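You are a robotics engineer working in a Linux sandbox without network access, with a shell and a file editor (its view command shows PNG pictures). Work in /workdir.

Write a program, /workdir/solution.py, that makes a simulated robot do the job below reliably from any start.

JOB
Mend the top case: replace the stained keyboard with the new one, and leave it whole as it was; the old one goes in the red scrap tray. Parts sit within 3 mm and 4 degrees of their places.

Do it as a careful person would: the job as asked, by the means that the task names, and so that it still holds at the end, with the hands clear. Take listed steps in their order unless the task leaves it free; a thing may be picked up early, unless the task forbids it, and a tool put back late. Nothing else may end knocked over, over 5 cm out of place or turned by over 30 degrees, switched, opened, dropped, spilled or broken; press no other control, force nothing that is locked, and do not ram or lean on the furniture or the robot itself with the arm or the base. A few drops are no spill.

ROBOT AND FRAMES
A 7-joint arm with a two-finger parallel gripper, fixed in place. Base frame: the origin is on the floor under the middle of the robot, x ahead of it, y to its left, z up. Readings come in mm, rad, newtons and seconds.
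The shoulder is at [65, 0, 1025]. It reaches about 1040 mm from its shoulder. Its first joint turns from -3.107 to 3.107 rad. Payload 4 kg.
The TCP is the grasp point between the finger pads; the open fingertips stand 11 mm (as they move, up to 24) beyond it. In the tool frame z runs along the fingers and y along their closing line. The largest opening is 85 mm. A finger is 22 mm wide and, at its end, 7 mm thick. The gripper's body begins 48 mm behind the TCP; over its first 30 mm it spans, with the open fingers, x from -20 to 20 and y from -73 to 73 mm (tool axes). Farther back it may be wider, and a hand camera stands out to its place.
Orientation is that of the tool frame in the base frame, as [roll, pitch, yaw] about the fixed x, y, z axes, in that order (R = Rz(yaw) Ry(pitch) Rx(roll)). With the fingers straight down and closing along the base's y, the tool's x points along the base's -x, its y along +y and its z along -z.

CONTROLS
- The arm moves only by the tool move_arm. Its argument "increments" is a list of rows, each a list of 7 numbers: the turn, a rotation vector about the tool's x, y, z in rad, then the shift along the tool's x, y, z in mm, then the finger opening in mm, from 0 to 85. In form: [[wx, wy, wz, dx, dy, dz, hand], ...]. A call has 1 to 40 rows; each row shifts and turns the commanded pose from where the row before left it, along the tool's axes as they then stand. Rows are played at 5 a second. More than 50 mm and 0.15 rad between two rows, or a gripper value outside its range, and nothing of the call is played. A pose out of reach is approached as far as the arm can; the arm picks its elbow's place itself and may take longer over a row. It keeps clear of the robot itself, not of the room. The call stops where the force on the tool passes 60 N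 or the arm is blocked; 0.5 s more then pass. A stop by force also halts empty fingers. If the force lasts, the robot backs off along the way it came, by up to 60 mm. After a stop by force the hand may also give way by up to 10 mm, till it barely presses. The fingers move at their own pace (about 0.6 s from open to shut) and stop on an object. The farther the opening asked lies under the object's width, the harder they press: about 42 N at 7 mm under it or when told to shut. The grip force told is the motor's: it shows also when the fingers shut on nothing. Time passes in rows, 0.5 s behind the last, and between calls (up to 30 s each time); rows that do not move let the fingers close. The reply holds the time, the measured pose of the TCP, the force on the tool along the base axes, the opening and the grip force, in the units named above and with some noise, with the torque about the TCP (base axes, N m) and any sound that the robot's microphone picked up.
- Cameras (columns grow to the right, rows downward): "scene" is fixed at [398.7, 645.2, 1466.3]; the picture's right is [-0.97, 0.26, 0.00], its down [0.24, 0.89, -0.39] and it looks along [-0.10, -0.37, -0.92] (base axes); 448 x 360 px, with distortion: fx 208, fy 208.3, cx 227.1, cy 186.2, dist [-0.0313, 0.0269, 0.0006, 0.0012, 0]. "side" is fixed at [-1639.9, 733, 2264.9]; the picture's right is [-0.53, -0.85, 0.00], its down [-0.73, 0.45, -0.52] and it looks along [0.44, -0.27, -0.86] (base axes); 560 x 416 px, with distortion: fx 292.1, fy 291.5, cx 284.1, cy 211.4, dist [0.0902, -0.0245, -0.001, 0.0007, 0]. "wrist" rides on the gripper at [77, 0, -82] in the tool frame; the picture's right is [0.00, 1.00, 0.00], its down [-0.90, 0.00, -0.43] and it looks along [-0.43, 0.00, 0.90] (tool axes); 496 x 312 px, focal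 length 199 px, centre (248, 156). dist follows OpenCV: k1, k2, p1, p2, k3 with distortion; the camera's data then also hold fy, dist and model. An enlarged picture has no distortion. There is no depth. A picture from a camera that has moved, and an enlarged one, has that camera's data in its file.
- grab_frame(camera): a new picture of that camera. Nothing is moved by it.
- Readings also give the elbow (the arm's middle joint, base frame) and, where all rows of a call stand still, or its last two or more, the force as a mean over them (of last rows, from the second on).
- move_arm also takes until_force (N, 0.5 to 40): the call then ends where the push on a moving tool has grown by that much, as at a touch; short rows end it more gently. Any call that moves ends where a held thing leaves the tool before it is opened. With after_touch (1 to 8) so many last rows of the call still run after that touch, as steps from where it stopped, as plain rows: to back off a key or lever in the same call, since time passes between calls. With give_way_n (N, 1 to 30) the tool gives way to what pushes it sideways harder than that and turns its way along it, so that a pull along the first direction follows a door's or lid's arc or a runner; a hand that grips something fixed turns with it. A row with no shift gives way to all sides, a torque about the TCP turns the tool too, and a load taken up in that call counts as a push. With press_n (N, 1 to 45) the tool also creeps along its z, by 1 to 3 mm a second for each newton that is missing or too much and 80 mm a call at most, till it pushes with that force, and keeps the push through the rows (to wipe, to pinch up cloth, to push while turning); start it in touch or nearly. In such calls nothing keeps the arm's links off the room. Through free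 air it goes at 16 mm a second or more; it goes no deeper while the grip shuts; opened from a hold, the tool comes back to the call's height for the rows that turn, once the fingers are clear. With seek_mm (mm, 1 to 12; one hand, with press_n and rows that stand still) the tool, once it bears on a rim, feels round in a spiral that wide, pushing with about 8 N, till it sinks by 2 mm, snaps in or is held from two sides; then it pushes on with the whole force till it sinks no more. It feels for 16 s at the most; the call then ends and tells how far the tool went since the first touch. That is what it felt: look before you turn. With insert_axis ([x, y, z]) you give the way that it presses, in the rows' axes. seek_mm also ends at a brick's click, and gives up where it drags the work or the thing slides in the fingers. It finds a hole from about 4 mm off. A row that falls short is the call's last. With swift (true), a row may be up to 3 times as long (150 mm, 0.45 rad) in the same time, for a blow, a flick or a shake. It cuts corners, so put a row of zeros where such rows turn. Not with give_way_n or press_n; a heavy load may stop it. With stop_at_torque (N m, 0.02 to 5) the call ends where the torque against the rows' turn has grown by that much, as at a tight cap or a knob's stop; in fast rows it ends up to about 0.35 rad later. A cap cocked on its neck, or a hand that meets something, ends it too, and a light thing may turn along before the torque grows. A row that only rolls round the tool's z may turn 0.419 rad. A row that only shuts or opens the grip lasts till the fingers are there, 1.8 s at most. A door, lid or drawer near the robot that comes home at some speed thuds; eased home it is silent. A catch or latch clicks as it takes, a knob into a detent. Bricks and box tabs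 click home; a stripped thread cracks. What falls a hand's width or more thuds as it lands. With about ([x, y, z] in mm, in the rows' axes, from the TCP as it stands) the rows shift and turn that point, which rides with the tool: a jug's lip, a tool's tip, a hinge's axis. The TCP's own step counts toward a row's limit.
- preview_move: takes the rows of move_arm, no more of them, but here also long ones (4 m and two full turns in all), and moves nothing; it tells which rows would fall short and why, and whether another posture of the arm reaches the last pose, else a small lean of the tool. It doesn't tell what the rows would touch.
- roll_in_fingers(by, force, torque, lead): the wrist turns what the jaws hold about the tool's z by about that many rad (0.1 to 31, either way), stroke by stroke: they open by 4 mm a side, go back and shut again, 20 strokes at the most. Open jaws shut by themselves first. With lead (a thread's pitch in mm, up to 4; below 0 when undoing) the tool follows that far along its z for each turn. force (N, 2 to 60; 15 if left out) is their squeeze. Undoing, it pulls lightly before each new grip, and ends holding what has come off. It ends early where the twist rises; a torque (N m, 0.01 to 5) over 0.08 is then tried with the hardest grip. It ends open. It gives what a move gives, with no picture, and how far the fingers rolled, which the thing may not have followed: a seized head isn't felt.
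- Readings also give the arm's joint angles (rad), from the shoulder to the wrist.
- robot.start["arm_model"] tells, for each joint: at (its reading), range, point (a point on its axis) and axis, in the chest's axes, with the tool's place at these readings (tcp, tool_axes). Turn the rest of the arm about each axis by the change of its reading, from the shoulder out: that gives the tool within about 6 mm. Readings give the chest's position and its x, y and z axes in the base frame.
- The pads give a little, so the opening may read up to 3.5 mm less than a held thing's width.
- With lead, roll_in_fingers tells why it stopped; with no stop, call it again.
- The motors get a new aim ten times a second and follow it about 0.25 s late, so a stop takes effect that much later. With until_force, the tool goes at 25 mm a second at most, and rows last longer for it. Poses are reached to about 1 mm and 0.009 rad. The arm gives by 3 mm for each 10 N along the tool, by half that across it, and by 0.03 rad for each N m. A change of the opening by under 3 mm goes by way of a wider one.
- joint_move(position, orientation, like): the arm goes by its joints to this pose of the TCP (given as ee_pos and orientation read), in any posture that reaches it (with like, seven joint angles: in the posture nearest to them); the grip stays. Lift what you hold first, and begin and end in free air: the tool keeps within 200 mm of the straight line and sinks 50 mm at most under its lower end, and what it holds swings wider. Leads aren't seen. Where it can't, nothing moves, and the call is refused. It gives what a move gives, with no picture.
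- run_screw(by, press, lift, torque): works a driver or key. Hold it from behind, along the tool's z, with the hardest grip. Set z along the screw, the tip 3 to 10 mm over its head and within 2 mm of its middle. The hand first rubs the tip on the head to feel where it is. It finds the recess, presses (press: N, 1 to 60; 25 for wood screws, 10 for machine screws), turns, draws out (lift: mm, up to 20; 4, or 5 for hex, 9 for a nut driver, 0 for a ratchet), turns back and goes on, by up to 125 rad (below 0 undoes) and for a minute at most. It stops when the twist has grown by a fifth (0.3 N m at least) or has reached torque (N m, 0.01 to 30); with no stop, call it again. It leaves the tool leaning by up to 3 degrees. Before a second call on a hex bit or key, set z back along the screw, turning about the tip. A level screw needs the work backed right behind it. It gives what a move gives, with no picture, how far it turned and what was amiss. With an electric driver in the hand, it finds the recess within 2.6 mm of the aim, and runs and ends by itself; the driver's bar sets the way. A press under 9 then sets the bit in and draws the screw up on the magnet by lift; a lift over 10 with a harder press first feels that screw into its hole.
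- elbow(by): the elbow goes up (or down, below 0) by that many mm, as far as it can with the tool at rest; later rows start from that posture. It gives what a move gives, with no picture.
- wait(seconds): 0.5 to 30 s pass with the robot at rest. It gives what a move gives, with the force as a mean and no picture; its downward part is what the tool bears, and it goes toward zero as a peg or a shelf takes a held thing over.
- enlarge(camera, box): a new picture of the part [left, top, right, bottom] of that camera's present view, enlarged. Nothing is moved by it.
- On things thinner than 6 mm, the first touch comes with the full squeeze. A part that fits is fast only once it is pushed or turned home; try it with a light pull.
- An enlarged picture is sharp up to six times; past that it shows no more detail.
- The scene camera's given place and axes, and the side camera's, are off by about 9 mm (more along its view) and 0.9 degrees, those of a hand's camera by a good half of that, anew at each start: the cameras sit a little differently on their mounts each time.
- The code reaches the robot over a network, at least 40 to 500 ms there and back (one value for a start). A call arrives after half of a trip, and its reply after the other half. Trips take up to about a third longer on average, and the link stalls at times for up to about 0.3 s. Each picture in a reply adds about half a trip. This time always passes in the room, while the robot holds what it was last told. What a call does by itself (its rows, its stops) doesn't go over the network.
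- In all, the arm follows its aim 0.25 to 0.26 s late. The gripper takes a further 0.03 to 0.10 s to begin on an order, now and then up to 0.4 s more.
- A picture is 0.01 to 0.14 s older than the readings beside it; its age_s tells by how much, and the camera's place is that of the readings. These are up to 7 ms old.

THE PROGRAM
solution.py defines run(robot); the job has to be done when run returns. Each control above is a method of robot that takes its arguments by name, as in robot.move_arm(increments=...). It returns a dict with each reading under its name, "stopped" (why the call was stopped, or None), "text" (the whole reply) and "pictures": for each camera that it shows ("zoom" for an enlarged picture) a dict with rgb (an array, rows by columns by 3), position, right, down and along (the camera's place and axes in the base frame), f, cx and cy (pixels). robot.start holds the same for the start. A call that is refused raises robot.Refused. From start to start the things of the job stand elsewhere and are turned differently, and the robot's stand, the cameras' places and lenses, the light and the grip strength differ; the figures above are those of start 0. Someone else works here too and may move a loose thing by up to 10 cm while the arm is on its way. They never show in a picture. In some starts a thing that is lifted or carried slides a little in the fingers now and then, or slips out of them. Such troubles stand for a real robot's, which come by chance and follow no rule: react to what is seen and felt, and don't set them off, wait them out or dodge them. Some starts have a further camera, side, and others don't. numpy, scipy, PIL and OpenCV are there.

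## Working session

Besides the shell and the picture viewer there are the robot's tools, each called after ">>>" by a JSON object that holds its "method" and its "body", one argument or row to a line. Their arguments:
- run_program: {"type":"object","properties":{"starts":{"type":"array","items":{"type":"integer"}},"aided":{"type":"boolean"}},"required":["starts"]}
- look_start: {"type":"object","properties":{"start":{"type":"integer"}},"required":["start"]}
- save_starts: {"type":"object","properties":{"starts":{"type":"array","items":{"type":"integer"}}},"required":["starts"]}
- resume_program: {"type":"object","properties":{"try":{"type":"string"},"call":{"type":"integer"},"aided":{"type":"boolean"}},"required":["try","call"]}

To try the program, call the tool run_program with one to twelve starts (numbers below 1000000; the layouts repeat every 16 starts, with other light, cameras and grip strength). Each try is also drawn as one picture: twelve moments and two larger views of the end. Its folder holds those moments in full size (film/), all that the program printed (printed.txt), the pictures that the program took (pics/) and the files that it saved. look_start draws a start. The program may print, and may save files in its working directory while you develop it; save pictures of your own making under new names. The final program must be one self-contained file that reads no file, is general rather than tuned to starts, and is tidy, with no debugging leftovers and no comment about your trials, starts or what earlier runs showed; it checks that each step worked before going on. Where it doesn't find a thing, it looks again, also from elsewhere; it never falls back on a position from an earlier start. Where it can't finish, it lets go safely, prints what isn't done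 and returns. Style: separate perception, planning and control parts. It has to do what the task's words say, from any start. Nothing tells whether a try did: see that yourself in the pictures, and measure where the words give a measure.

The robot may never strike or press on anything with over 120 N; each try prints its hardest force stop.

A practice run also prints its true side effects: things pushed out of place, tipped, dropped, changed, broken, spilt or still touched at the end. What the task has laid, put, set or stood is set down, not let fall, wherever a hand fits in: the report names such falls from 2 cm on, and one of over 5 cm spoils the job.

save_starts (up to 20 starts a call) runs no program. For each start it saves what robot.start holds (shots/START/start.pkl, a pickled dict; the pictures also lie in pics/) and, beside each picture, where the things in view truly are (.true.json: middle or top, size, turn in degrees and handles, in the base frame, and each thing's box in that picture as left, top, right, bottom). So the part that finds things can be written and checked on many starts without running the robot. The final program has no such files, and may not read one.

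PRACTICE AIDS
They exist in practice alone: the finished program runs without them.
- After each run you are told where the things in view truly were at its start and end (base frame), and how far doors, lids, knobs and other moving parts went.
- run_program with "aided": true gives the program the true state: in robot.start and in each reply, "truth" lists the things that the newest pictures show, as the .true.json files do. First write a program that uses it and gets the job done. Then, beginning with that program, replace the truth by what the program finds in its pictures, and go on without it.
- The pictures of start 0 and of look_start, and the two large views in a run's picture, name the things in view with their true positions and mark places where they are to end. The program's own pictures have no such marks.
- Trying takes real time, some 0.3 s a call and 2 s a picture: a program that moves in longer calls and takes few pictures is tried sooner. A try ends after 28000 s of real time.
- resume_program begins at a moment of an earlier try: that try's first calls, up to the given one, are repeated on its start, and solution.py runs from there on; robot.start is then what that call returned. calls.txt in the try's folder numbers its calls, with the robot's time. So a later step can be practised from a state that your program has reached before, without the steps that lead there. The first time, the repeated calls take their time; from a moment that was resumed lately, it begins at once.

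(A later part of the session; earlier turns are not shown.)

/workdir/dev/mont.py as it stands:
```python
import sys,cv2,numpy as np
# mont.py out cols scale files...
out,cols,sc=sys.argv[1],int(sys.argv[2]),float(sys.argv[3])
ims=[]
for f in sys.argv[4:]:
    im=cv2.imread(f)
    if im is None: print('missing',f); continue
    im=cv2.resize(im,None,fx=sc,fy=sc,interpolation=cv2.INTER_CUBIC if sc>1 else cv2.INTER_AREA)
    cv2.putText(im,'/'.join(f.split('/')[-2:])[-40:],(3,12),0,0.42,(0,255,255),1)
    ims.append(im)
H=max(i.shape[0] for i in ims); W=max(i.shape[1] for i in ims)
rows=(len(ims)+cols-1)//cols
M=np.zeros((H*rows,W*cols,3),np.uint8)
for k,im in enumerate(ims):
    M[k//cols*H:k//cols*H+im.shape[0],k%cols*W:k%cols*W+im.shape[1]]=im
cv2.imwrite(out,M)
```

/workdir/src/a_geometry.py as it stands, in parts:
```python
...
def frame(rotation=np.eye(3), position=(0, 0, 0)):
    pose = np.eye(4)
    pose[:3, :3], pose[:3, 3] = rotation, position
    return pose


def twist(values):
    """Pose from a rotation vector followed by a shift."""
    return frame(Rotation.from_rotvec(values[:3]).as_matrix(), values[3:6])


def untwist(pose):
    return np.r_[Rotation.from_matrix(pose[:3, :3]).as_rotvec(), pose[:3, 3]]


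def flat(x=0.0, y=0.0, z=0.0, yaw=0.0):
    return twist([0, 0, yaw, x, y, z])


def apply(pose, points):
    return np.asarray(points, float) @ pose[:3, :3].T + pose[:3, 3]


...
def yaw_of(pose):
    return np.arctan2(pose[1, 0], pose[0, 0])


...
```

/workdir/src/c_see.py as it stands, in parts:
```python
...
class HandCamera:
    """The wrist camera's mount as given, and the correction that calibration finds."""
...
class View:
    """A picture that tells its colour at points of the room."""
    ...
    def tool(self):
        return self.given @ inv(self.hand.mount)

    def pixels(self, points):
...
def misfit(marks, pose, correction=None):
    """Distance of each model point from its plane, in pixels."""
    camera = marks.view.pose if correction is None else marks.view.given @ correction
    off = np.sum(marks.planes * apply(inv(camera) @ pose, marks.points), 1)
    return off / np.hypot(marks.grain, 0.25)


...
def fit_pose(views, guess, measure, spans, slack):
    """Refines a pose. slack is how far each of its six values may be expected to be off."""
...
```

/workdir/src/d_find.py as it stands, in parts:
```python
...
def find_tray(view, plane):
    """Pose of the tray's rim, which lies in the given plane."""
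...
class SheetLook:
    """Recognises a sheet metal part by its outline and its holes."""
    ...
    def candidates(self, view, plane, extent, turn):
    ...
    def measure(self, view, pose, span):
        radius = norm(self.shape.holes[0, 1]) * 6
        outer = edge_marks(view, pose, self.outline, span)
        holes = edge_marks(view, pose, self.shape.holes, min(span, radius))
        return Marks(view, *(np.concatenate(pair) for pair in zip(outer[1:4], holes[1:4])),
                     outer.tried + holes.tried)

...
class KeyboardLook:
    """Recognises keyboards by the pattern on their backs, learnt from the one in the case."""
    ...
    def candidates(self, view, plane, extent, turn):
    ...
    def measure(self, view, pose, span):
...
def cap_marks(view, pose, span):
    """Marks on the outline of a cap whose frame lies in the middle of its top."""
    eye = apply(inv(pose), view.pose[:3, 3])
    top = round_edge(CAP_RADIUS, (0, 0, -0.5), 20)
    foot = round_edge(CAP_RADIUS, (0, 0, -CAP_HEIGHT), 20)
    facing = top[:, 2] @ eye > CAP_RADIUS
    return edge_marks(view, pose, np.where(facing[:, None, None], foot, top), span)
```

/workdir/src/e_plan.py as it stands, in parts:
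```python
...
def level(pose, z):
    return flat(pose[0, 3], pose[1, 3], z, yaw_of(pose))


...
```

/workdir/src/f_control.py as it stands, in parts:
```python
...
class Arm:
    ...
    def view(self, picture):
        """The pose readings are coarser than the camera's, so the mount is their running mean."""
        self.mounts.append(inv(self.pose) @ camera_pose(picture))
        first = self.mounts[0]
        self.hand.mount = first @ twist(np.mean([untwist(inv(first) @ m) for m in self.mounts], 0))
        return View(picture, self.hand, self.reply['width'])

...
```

View /tmp/m.png

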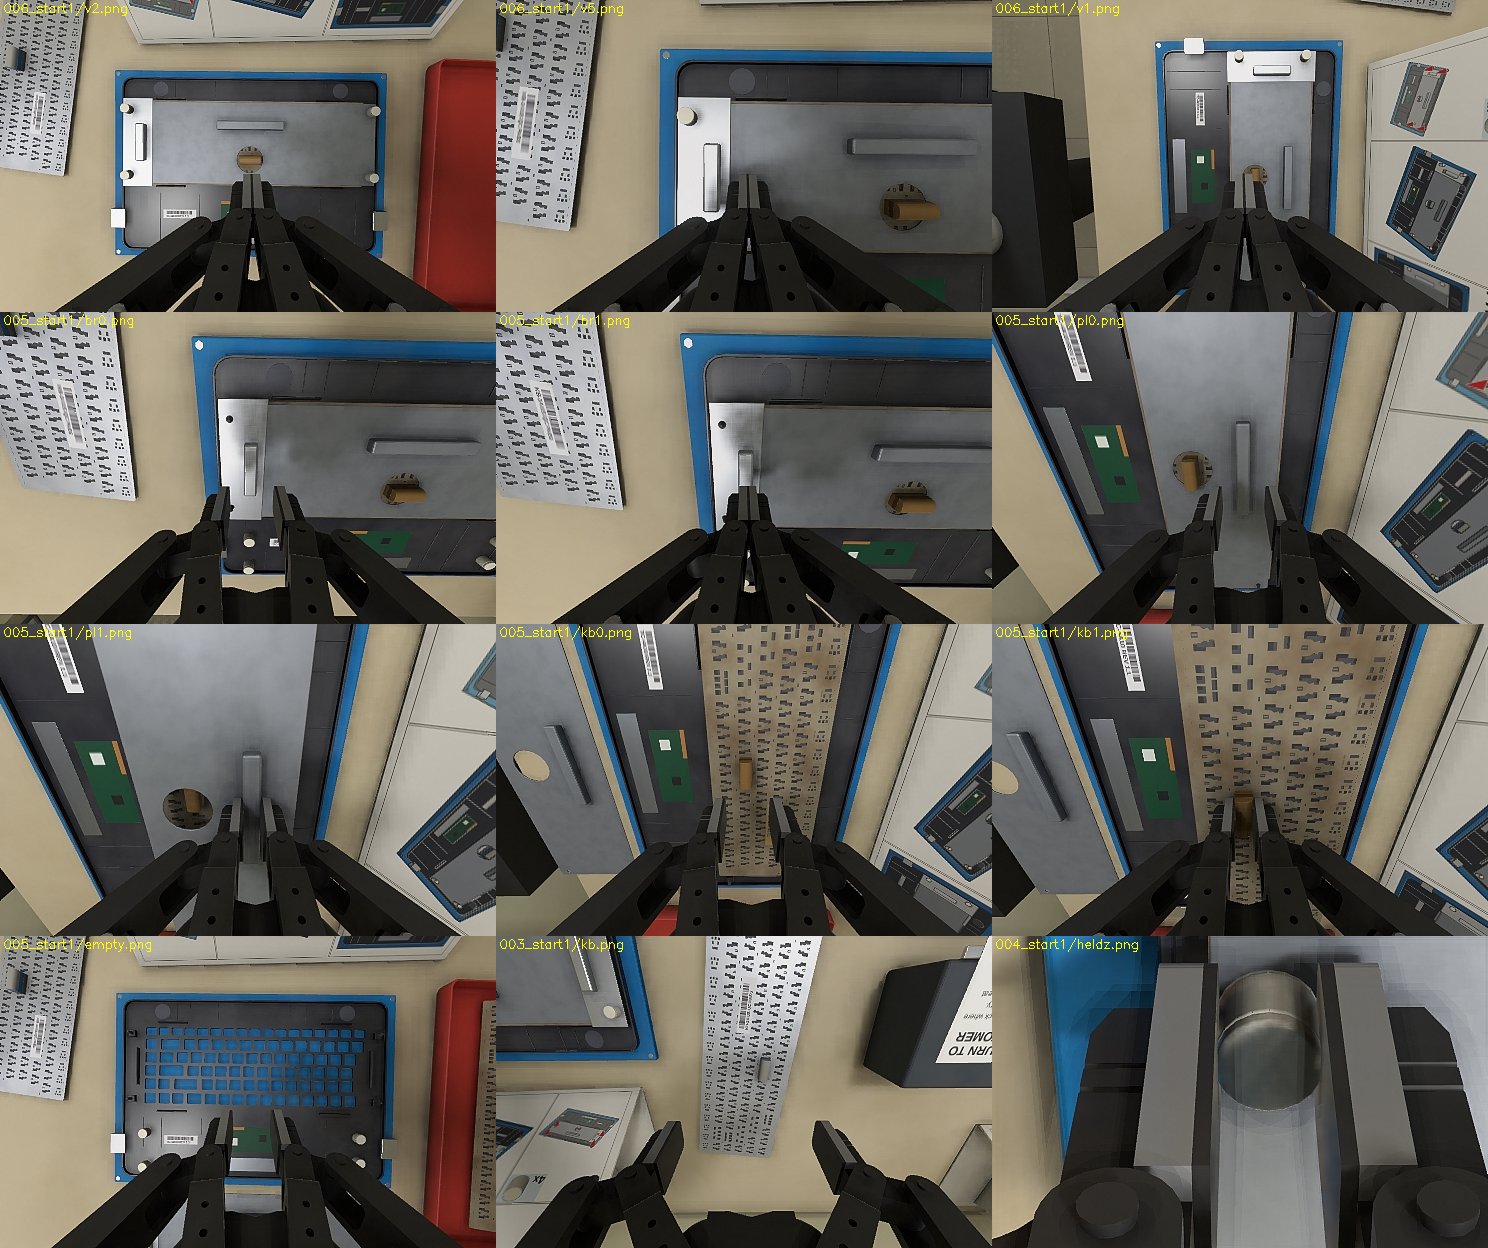

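```bash
cd /workdir && cat > dev/lib.py <<'EOF'
import pickle,glob,time,json,os
for f in sorted(glob.glob('/workdir/src/[a-g]_*.py')): exec(compile(open(f).read(),f,'exec'))
np.set_printoptions(suppress=True,precision=3,linewidth=170)
def show(p): return 'xyz %s yaw %.2f rp %s'%(p[:3,3].round(2),np.degrees(yaw_of(p)),np.degrees(untwist(inv(flat(yaw=yaw_of(p)))@p)[:2]).round(2))
def draw(view,marks_pose_list,name,scale=2):
    im=cv2.resize(view.rgb[:,:,::-1].astype(np.uint8),None,fx=scale,fy=scale,interpolation=cv2.INTER_CUBIC)
    for m,pose in marks_pose_list:
        if not len(m.points): continue
        r=misfit(m,pose)
        for p,e in zip(view.pixels(apply(pose,m.points)),r):
            cv2.circle(im,(int(p[0]*scale*16),int(p[1]*scale*16)),24,(0,255,0) if abs(e)<0.8 else (0,0,255),-1,cv2.LINE_AA,4)
    cv2.imwrite(name,im)
EOF
cat > dev/t_parts.py <<'EOF'
exec(open('/workdir/dev/lib.py').read())
s,c=0.4301,0.9028; M=frame(np.array([[0,1,0],[-c,0,-s],[-s,0,c]]).T,[77,0,-82])
h=HandCamera(M); h.correction=twist([-5.3e-3,-8e-4,5.2e-3,-2.59,2.93,-13.74]); h.doubt=2
def load(n,w=0): return View(pickle.load(open('runs/'+n+'.pkl','rb')),h,w)
case=flat(524.6,90,750,-np.pi/2)
for n,w,shape in [('006_start1/v2',0,PLATE),('006_start1/v2',0,BRACKET),('006_start1/v5',0,BRACKET),('005_start1/br0',30,BRACKET),('005_start1/pl0',30,PLATE)]:
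    v=load(n,w); L=SheetLook(shape); t=time.time()
    f=L.fit([v],case@shape.seat@flat(2,-1,1,0.01),LYING,(5,2.5,1.5)); print(n,shape.size,show(inv(case@shape.seat)@f.pose),round(f.support,2),round(time.time()-t,2))
    draw(v,[(L.measure(v,f.pose,1.5),f.pose)],'/tmp/f_%s_%d.png'%(n[-3:].strip('/'),shape.size[0]))
    t=time.time()
    cs=L.candidates(v,case@flat(-100,0,0),(500,400),np.pi)
    for g in cs:
        f=L.fit([v],g,LYING,(5,2.5,1.5)); print('    cand',show(inv(case@shape.seat)@g),'->',show(inv(case@shape.seat)@f.pose),round(f.support,2))
    print('   ',round(time.time()-t,2))
v=load('005_start1/pl1',12); L=SheetLook(PLATE); g=level(case@PLATE.seat,v.tool[2,3]-26)
f=L.fit([v],g,GRIPPED,(6,3,1.5)); print('held',show(inv(g)@f.pose),f.support); draw(v,[(L.measure(v,f.pose,1.5),f.pose)],'/tmp/f_held.png')
EOF
python3 dev/t_parts.py; ls /tmp/f_*
```

```text
006_start1/v2 (342, 112) xyz [-0.36  0.17  5.89] yaw -0.25 rp [ 0.64 -0.36] 0.89 0.12
    cand xyz [-2.   0.   4.1] yaw -0.41 rp [0. 0.] -> xyz [-0.35  0.52  2.96] yaw -0.16 rp [0.58 0.67] 0.8
    cand xyz [-2.   0.   4.1] yaw 0.93 rp [0. 0.] -> xyz [-0.6   0.35  3.15] yaw 0.60 rp [0.15 0.64] 0.89
    cand xyz [-10.    0.   -9.9] yaw -0.41 rp [0. 0.] -> xyz [-10.22   0.93  -9.16] yaw -0.24 rp [ 0.35 -0.49] 0.71
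    cand xyz [-10.    0.   -9.9] yaw 0.93 rp [0. 0.] -> xyz [-9.65  1.75 -7.34] yaw 1.19 rp [-1.75 -0.74] 0.62
    11.07
006_start1/v2 (120, 40) xyz [ 0.35  0.9  -0.18] yaw 0.39 rp [-1.27  0.73] 0.89 0.11
    cand xyz [0.  1.  2.5] yaw 0.44 rp [0. 0.] -> xyz [ 0.32  0.93 -0.22] yaw 0.38 rp [-1.26  0.69] 0.89
    cand xyz [0.  1.  2.5] yaw -1.86 rp [0. 0.] -> xyz [ 0.32  0.92 -0.21] yaw 0.35 rp [-1.28  0.69] 0.89
    cand xyz [  0.    7.  -11.5] yaw 0.44 rp [0. 0.] -> xyz [-0.83  4.3  -6.36] yaw 0.16 rp [0.85 0.29] 0.89
    cand xyz [  0.    8.2 -11.5] yaw -1.86 rp [0. 0.] -> xyz [ 0.28  1.15 -0.64] yaw 0.21 rp [-1.14  0.43] 0.89
    5.18
006_start1/v5 (120, 40) xyz [ 0.55  0.91 -2.05] yaw 0.25 rp [0.44 0.83] 0.65 0.07
    cand xyz [  2.4   4.6 -11.5] yaw -1.86 rp [0. 0.] -> xyz [ 0.64  1.04 -2.81] yaw 0.15 rp [1.2  0.43] 0.65
    cand xyz [  2.4   3.4 -11.5] yaw 0.44 rp [0. 0.] -> xyz [ 0.66  1.04 -2.81] yaw 0.17 rp [1.21 0.47] 0.65
    cand xyz [ 76.8 -37.4   2.5] yaw 89.82 rp [0. 0.] -> xyz [ 78.5  -38.96  -3.13] yaw 87.46 rp [8.38 4.21] 0.0
    cand xyz [ 76.8 -37.4   2.5] yaw 90.00 rp [0. 0.] -> xyz [ 78.51 -38.9   -3.18] yaw 87.42 rp [8.52 4.4 ] 0.0
    5.35
005_start1/br0 (120, 40) xyz [-0.46  0.46 -2.68] yaw 0.07 rp [0.75 0.29] 1.0 0.08
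    cand xyz [ 80.4 -36.2   2.5] yaw 90.00 rp [0. 0.] -> xyz [ 80.12 -36.19   2.06] yaw 90.33 rp [-0.4   1.92] 0.45
    cand xyz [ 80.4 -36.2   2.5] yaw 89.82 rp [0. 0.] -> xyz [ 80.12 -36.14   2.13] yaw 90.34 rp [-0.44  1.97] 0.52
    cand xyz [ -2.4   1.  -11.5] yaw 0.44 rp [0. 0.] -> xyz [-0.51  0.57 -3.66] yaw -0.05 rp [ 0.83 -0.56] 0.88
    cand xyz [ -2.4   1.  -11.5] yaw -1.86 rp [0. 0.] -> xyz [-0.57  0.81 -5.03] yaw -0.33 rp [ 1.09 -1.85] 0.88
    5.51
005_start1/pl0 (342, 112) xyz [-2.09  1.03  4.07] yaw 0.71 rp [ 0.06 -3.48] 0.77 0.09
    cand xyz [0.  0.  4.1] yaw -0.41 rp [0. 0.] -> xyz [-2.13  1.06  4.2 ] yaw 0.73 rp [ 0.08 -3.54] 0.74
    cand xyz [-2.   2.   4.1] yaw 0.93 rp [0. 0.] -> xyz [-2.09  1.    4.06] yaw 0.71 rp [ 0.2  -3.44] 0.77
    cand xyz [  4.  -98.   -9.9] yaw 179.19 rp [0. 0.] -> xyz [ -0.03 -99.23 -11.3 ] yaw 178.66 rp [-2.24 -1.46] 0.38
    cand xyz [  4.  -98.   -9.9] yaw 177.85 rp [0. 0.] -> xyz [  4.11 -97.27  -6.67] yaw 178.75 rp [-2.55  0.25] 0.49
    11.03
held xyz [2.59 0.76 1.05] yaw -0.04 rp [0.32 0.02] 0.95
/tmp/f_br0_120.png
/tmp/f_held.png
/tmp/f_pl0_342.png
/tmp/f_v2_120.png
/tmp/f_v2_342.png
/tmp/f_v5_120.png
```

```bash
cd /workdir && python3 dev/mont.py /tmp/m.png 2 1 /tmp/f_v2_342.png /tmp/f_pl0_342.png /tmp/f_v5_120.png /tmp/f_held.png
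```

```text
(no output)
```

View /tmp/m.png

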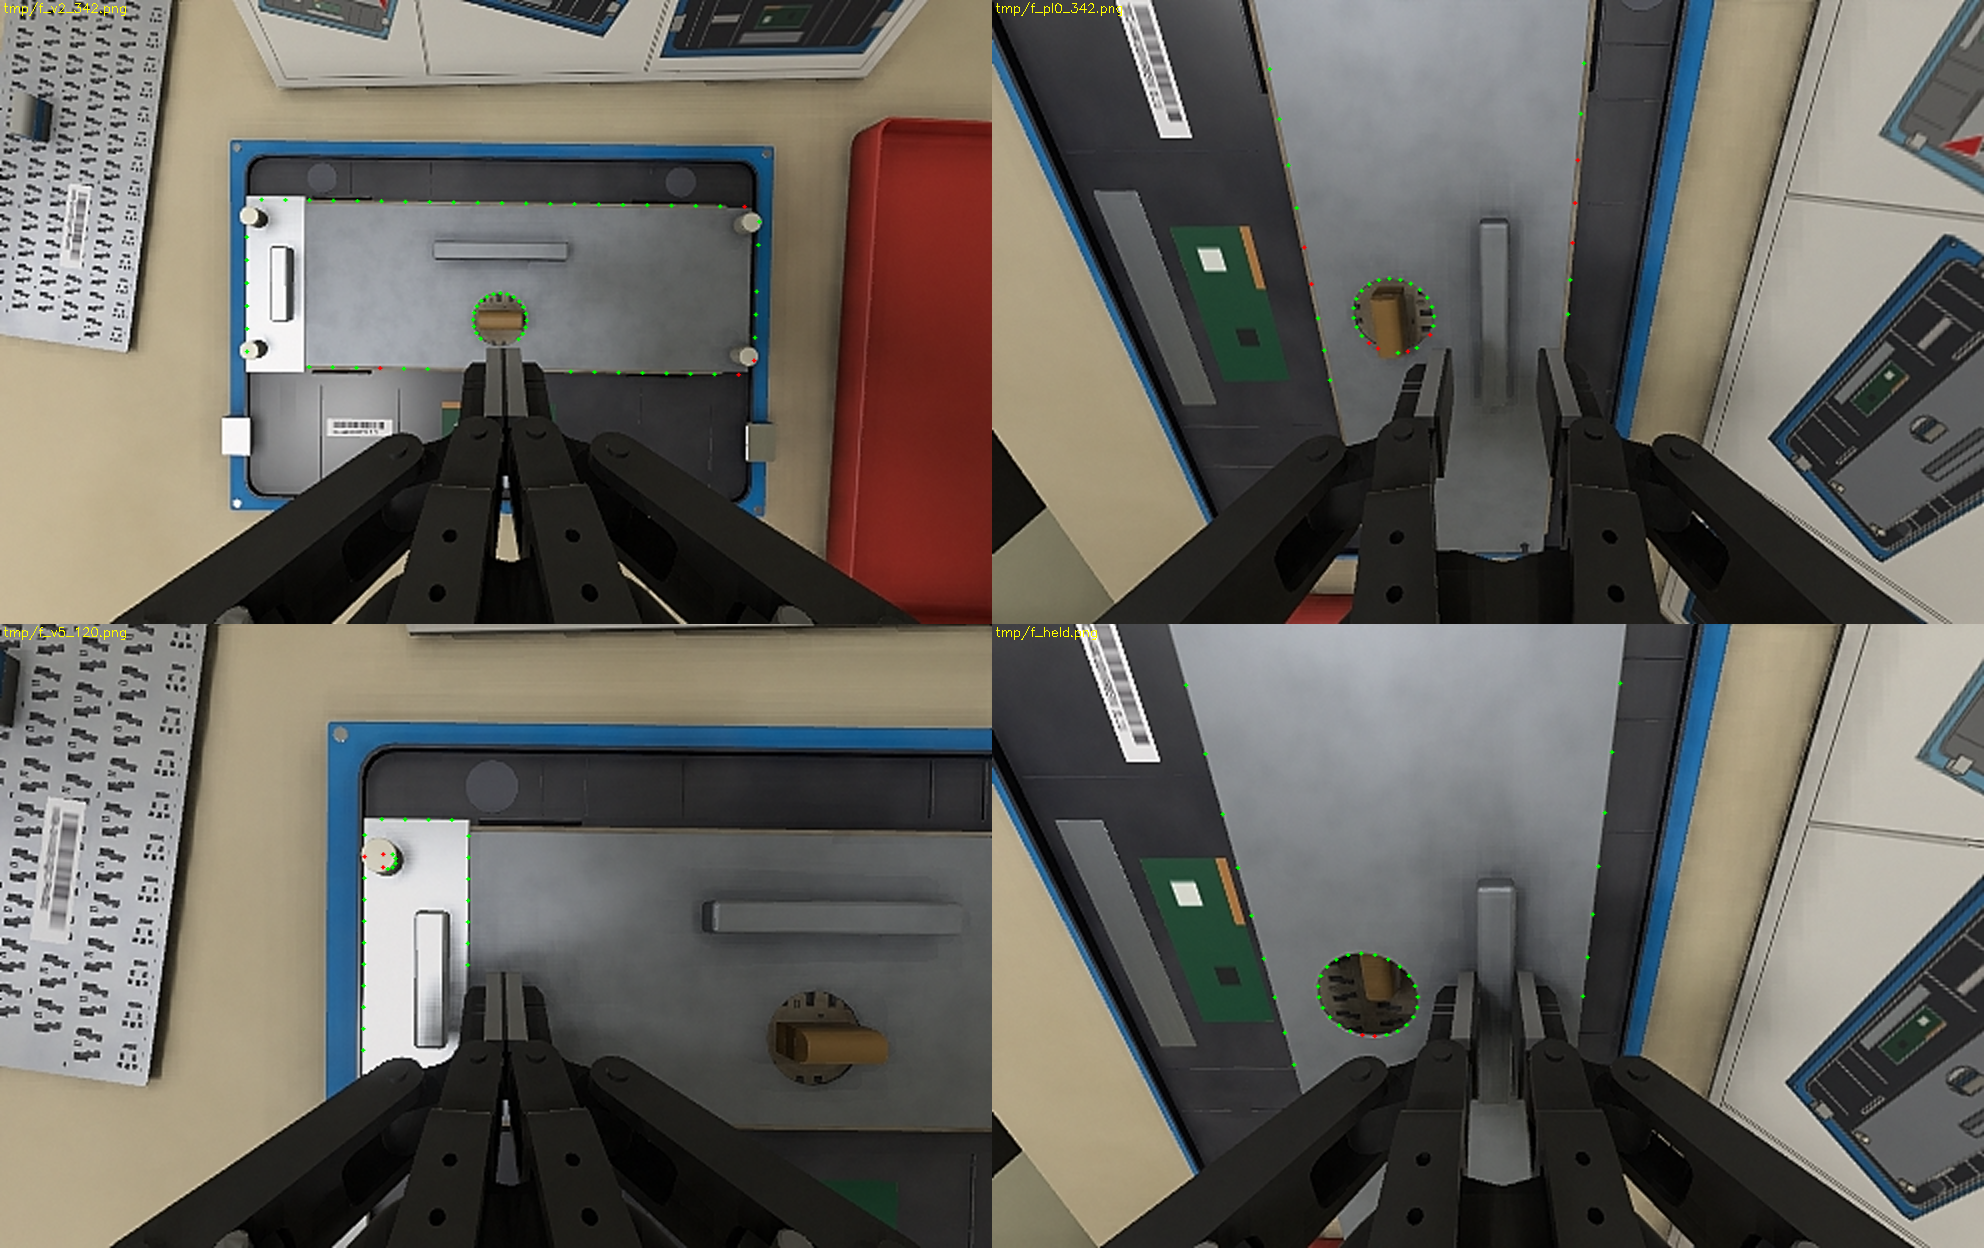

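```bash
cd /workdir && cat > dev/t_kb.py <<'EOF'
exec(open('/workdir/dev/lib.py').read())
s,c=0.4301,0.9028; M=frame(np.array([[0,1,0],[-c,0,-s],[-s,0,c]]).T,[77,0,-82])
h=HandCamera(M); h.correction=twist([-5.3e-3,-8e-4,5.2e-3,-2.59,2.93,-13.74]); h.doubt=2
def load(n,w=0): return View(pickle.load(open('runs/'+n+'.pkl','rb')),h,w)
case=flat(524.6,90,750,-np.pi/2)
v=load('005_start1/kb0',30); L=KeyboardLook(v,case@KEYBOARD.seat); print(len(L.spots))
cv2.imwrite('/tmp/pat.png',np.clip(128+60*L.pattern,0,255).astype(np.uint8)[::-1])
v=load('005_start1/kb1',12); g=level(case@KEYBOARD.seat,v.tool[2,3]-27.7)
f=L.fit([v],g,GRIPPED,(6,3,1.5)); print('held',show(inv(g)@f.pose),f.support)
for n,w in [('003_start1/kb',85),('003_start1/left',85),('006_start1/v2',0),('006_start1/v5',0)]:
    v=load(n,w); t=time.time()
    cs=L.candidates(v,case@flat(-300,50,-5),(500,500),np.pi)
    for g in cs:
        f=L.fit([v],g,LYING,(5,2.5,1.5)); print(n,'    cand',show(g),'->',show(f.pose),round(f.support,2))
    print('   ',round(time.time()-t,2))
for n,w in [('003_start1/right',85),('003_start1/top',85),('005_start1/kb2',12)]:
    v=load(n,w); t=time.time(); p=find_tray(v,case@flat(300,0,14)); print(n,p is not None and show(p),time.time()-t)
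for n in sorted(glob.glob('runs/006_start1/v?_c?.pkl')):
    v=load(n[5:-4]); k=int(n[-5]); P=[(-164,-44,22.5),(-164,44,22.5),(164,-44,20.9),(164,44,20.9)][k]
    f=fit_pose([v],case@flat(*P),cap_marks,(3,1.5,0.8),np.array([1e-3,1e-3,1e-3,5,5,.2])); print(n,(inv(case@flat(*P))@f.pose)[:3,3].round(2),round(f.support,2))
    draw(v,[(cap_marks(v,f.pose,1),f.pose)],'/tmp/c_%s.png'%n[-9:-4],1)
EOF
python3 dev/t_kb.py; python3 dev/mont.py /tmp/m.png 4 0.9 /tmp/c_v[23567]*.png /tmp/pat.png
```

```text
38
held xyz [ 1.51 -0.13  2.06] yaw 0.01 rp [-0.01  0.18] 1.0
003_start1/kb     cand xyz [598.6 402.  745. ] yaw 173.08 rp [0. 0.] -> xyz [598.82 401.9  745.05] yaw 172.66 rp [-0.22 -0.2 ] 0.61
003_start1/kb     cand xyz [632.6 398.  755. ] yaw 173.08 rp [0. 0.] -> xyz [636.49 397.12 745.36] yaw 172.58 rp [ 0.02 -0.37] 0.94
003_start1/kb     cand xyz [538.6 426.  765. ] yaw 173.08 rp [0. 0.] -> xyz [538.6 426.  765. ] yaw 173.08 rp [0. 0.] 0.0
    1.87
003_start1/left     cand xyz [542.6 410.  745. ] yaw 173.08 rp [0. 0.] -> xyz [542.12 409.71 745.72] yaw 172.65 rp [-0.19 -0.18] 0.64
003_start1/left     cand xyz [518.6 440.  755. ] yaw 173.08 rp [0. 0.] -> xyz [521.42 446.35 749.36] yaw 173.97 rp [-2.58 -1.48] 0.32
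003_start1/left     cand xyz [600.6 374.  765. ] yaw -7.87 rp [0. 0.] -> xyz [600.6 374.  765. ] yaw -7.87 rp [0. 0.] 0.0
    1.48
006_start1/v2     cand xyz [636.6 398.  745. ] yaw 173.08 rp [0. 0.] -> xyz [636.52 398.28 745.07] yaw 172.56 rp [0.14 0.04] 1.0
006_start1/v2     cand xyz [576.6 396.  755. ] yaw 173.08 rp [0. 0.] -> xyz [579.32 404.27 746.28] yaw 173.13 rp [ 0.21 -0.49] 0.42
006_start1/v2     cand xyz [574.6 420.  765. ] yaw 171.65 rp [0. 0.] -> xyz [575.29 418.81 765.53] yaw 171.87 rp [0.05 0.73] 0.15
    1.55
006_start1/v5     cand xyz [560.6 408.  745. ] yaw 173.08 rp [0. 0.] -> xyz [560.84 407.58 745.41] yaw 172.67 rp [0.   0.06] 0.5
006_start1/v5     cand xyz [538.6 418.  755. ] yaw 173.08 rp [0. 0.] -> xyz [538.6 418.  755. ] yaw 173.08 rp [0. 0.] 0.0
006_start1/v5     cand xyz [628.6 350.  765. ] yaw -6.44 rp [0. 0.] -> xyz [628.6 350.  765. ] yaw -6.44 rp [0. 0.] 0.0
    1.63
003_start1/right False 0.18543672561645508
003_start1/top False 0.24419546127319336
005_start1/kb2 False 0.18807482719421387
runs/006_start1/v0_c0.pkl [-0.7  -0.36  0.03] 0.85
runs/006_start1/v0_c2.pkl [ 0.88 -0.2  -0.  ] 0.9
runs/006_start1/v1_c0.pkl [-0.61 -0.35  0.02] 0.85
runs/006_start1/v1_c1.pkl [-0.63  0.    0.02] 1.0
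runs/006_start1/v2_c0.pkl [-0.94 -0.21  0.02] 0.85
runs/006_start1/v2_c1.pkl [-0.98  0.13  0.01] 0.85
runs/006_start1/v2_c2.pkl [ 0.63 -0.09 -0.  ] 0.9
runs/006_start1/v2_c3.pkl [ 0.65  0.41 -0.  ] 0.9
runs/006_start1/v3_c0.pkl [-0.83 -0.71  0.01] 0.9
runs/006_start1/v3_c1.pkl [-0.84 -0.31  0.02] 0.85
runs/006_start1/v3_c2.pkl [ 0.93 -0.6  -0.01] 0.95
runs/006_start1/v3_c3.pkl [ 0.79 -0.07 -0.01] 0.85
runs/006_start1/v4_c2.pkl [0.39 0.06 0.01] 0.8
runs/006_start1/v4_c3.pkl [0.37 0.51 0.01] 0.8
runs/006_start1/v5_c1.pkl [-0.48  0.02  0.03] 0.9
runs/006_start1/v6_c3.pkl [0.41 0.16 0.  ] 0.7
runs/006_start1/v7_c0.pkl [-1.11 -0.35  0.  ] 0.7
runs/006_start1/v7_c1.pkl [-1.18  0.2   0.01] 1.0
runs/006_start1/v7_c2.pkl [ 0.92 -0.17 -0.01] 0.95
runs/006_start1/v7_c3.pkl [ 0.88  0.38 -0.02] 0.95
```

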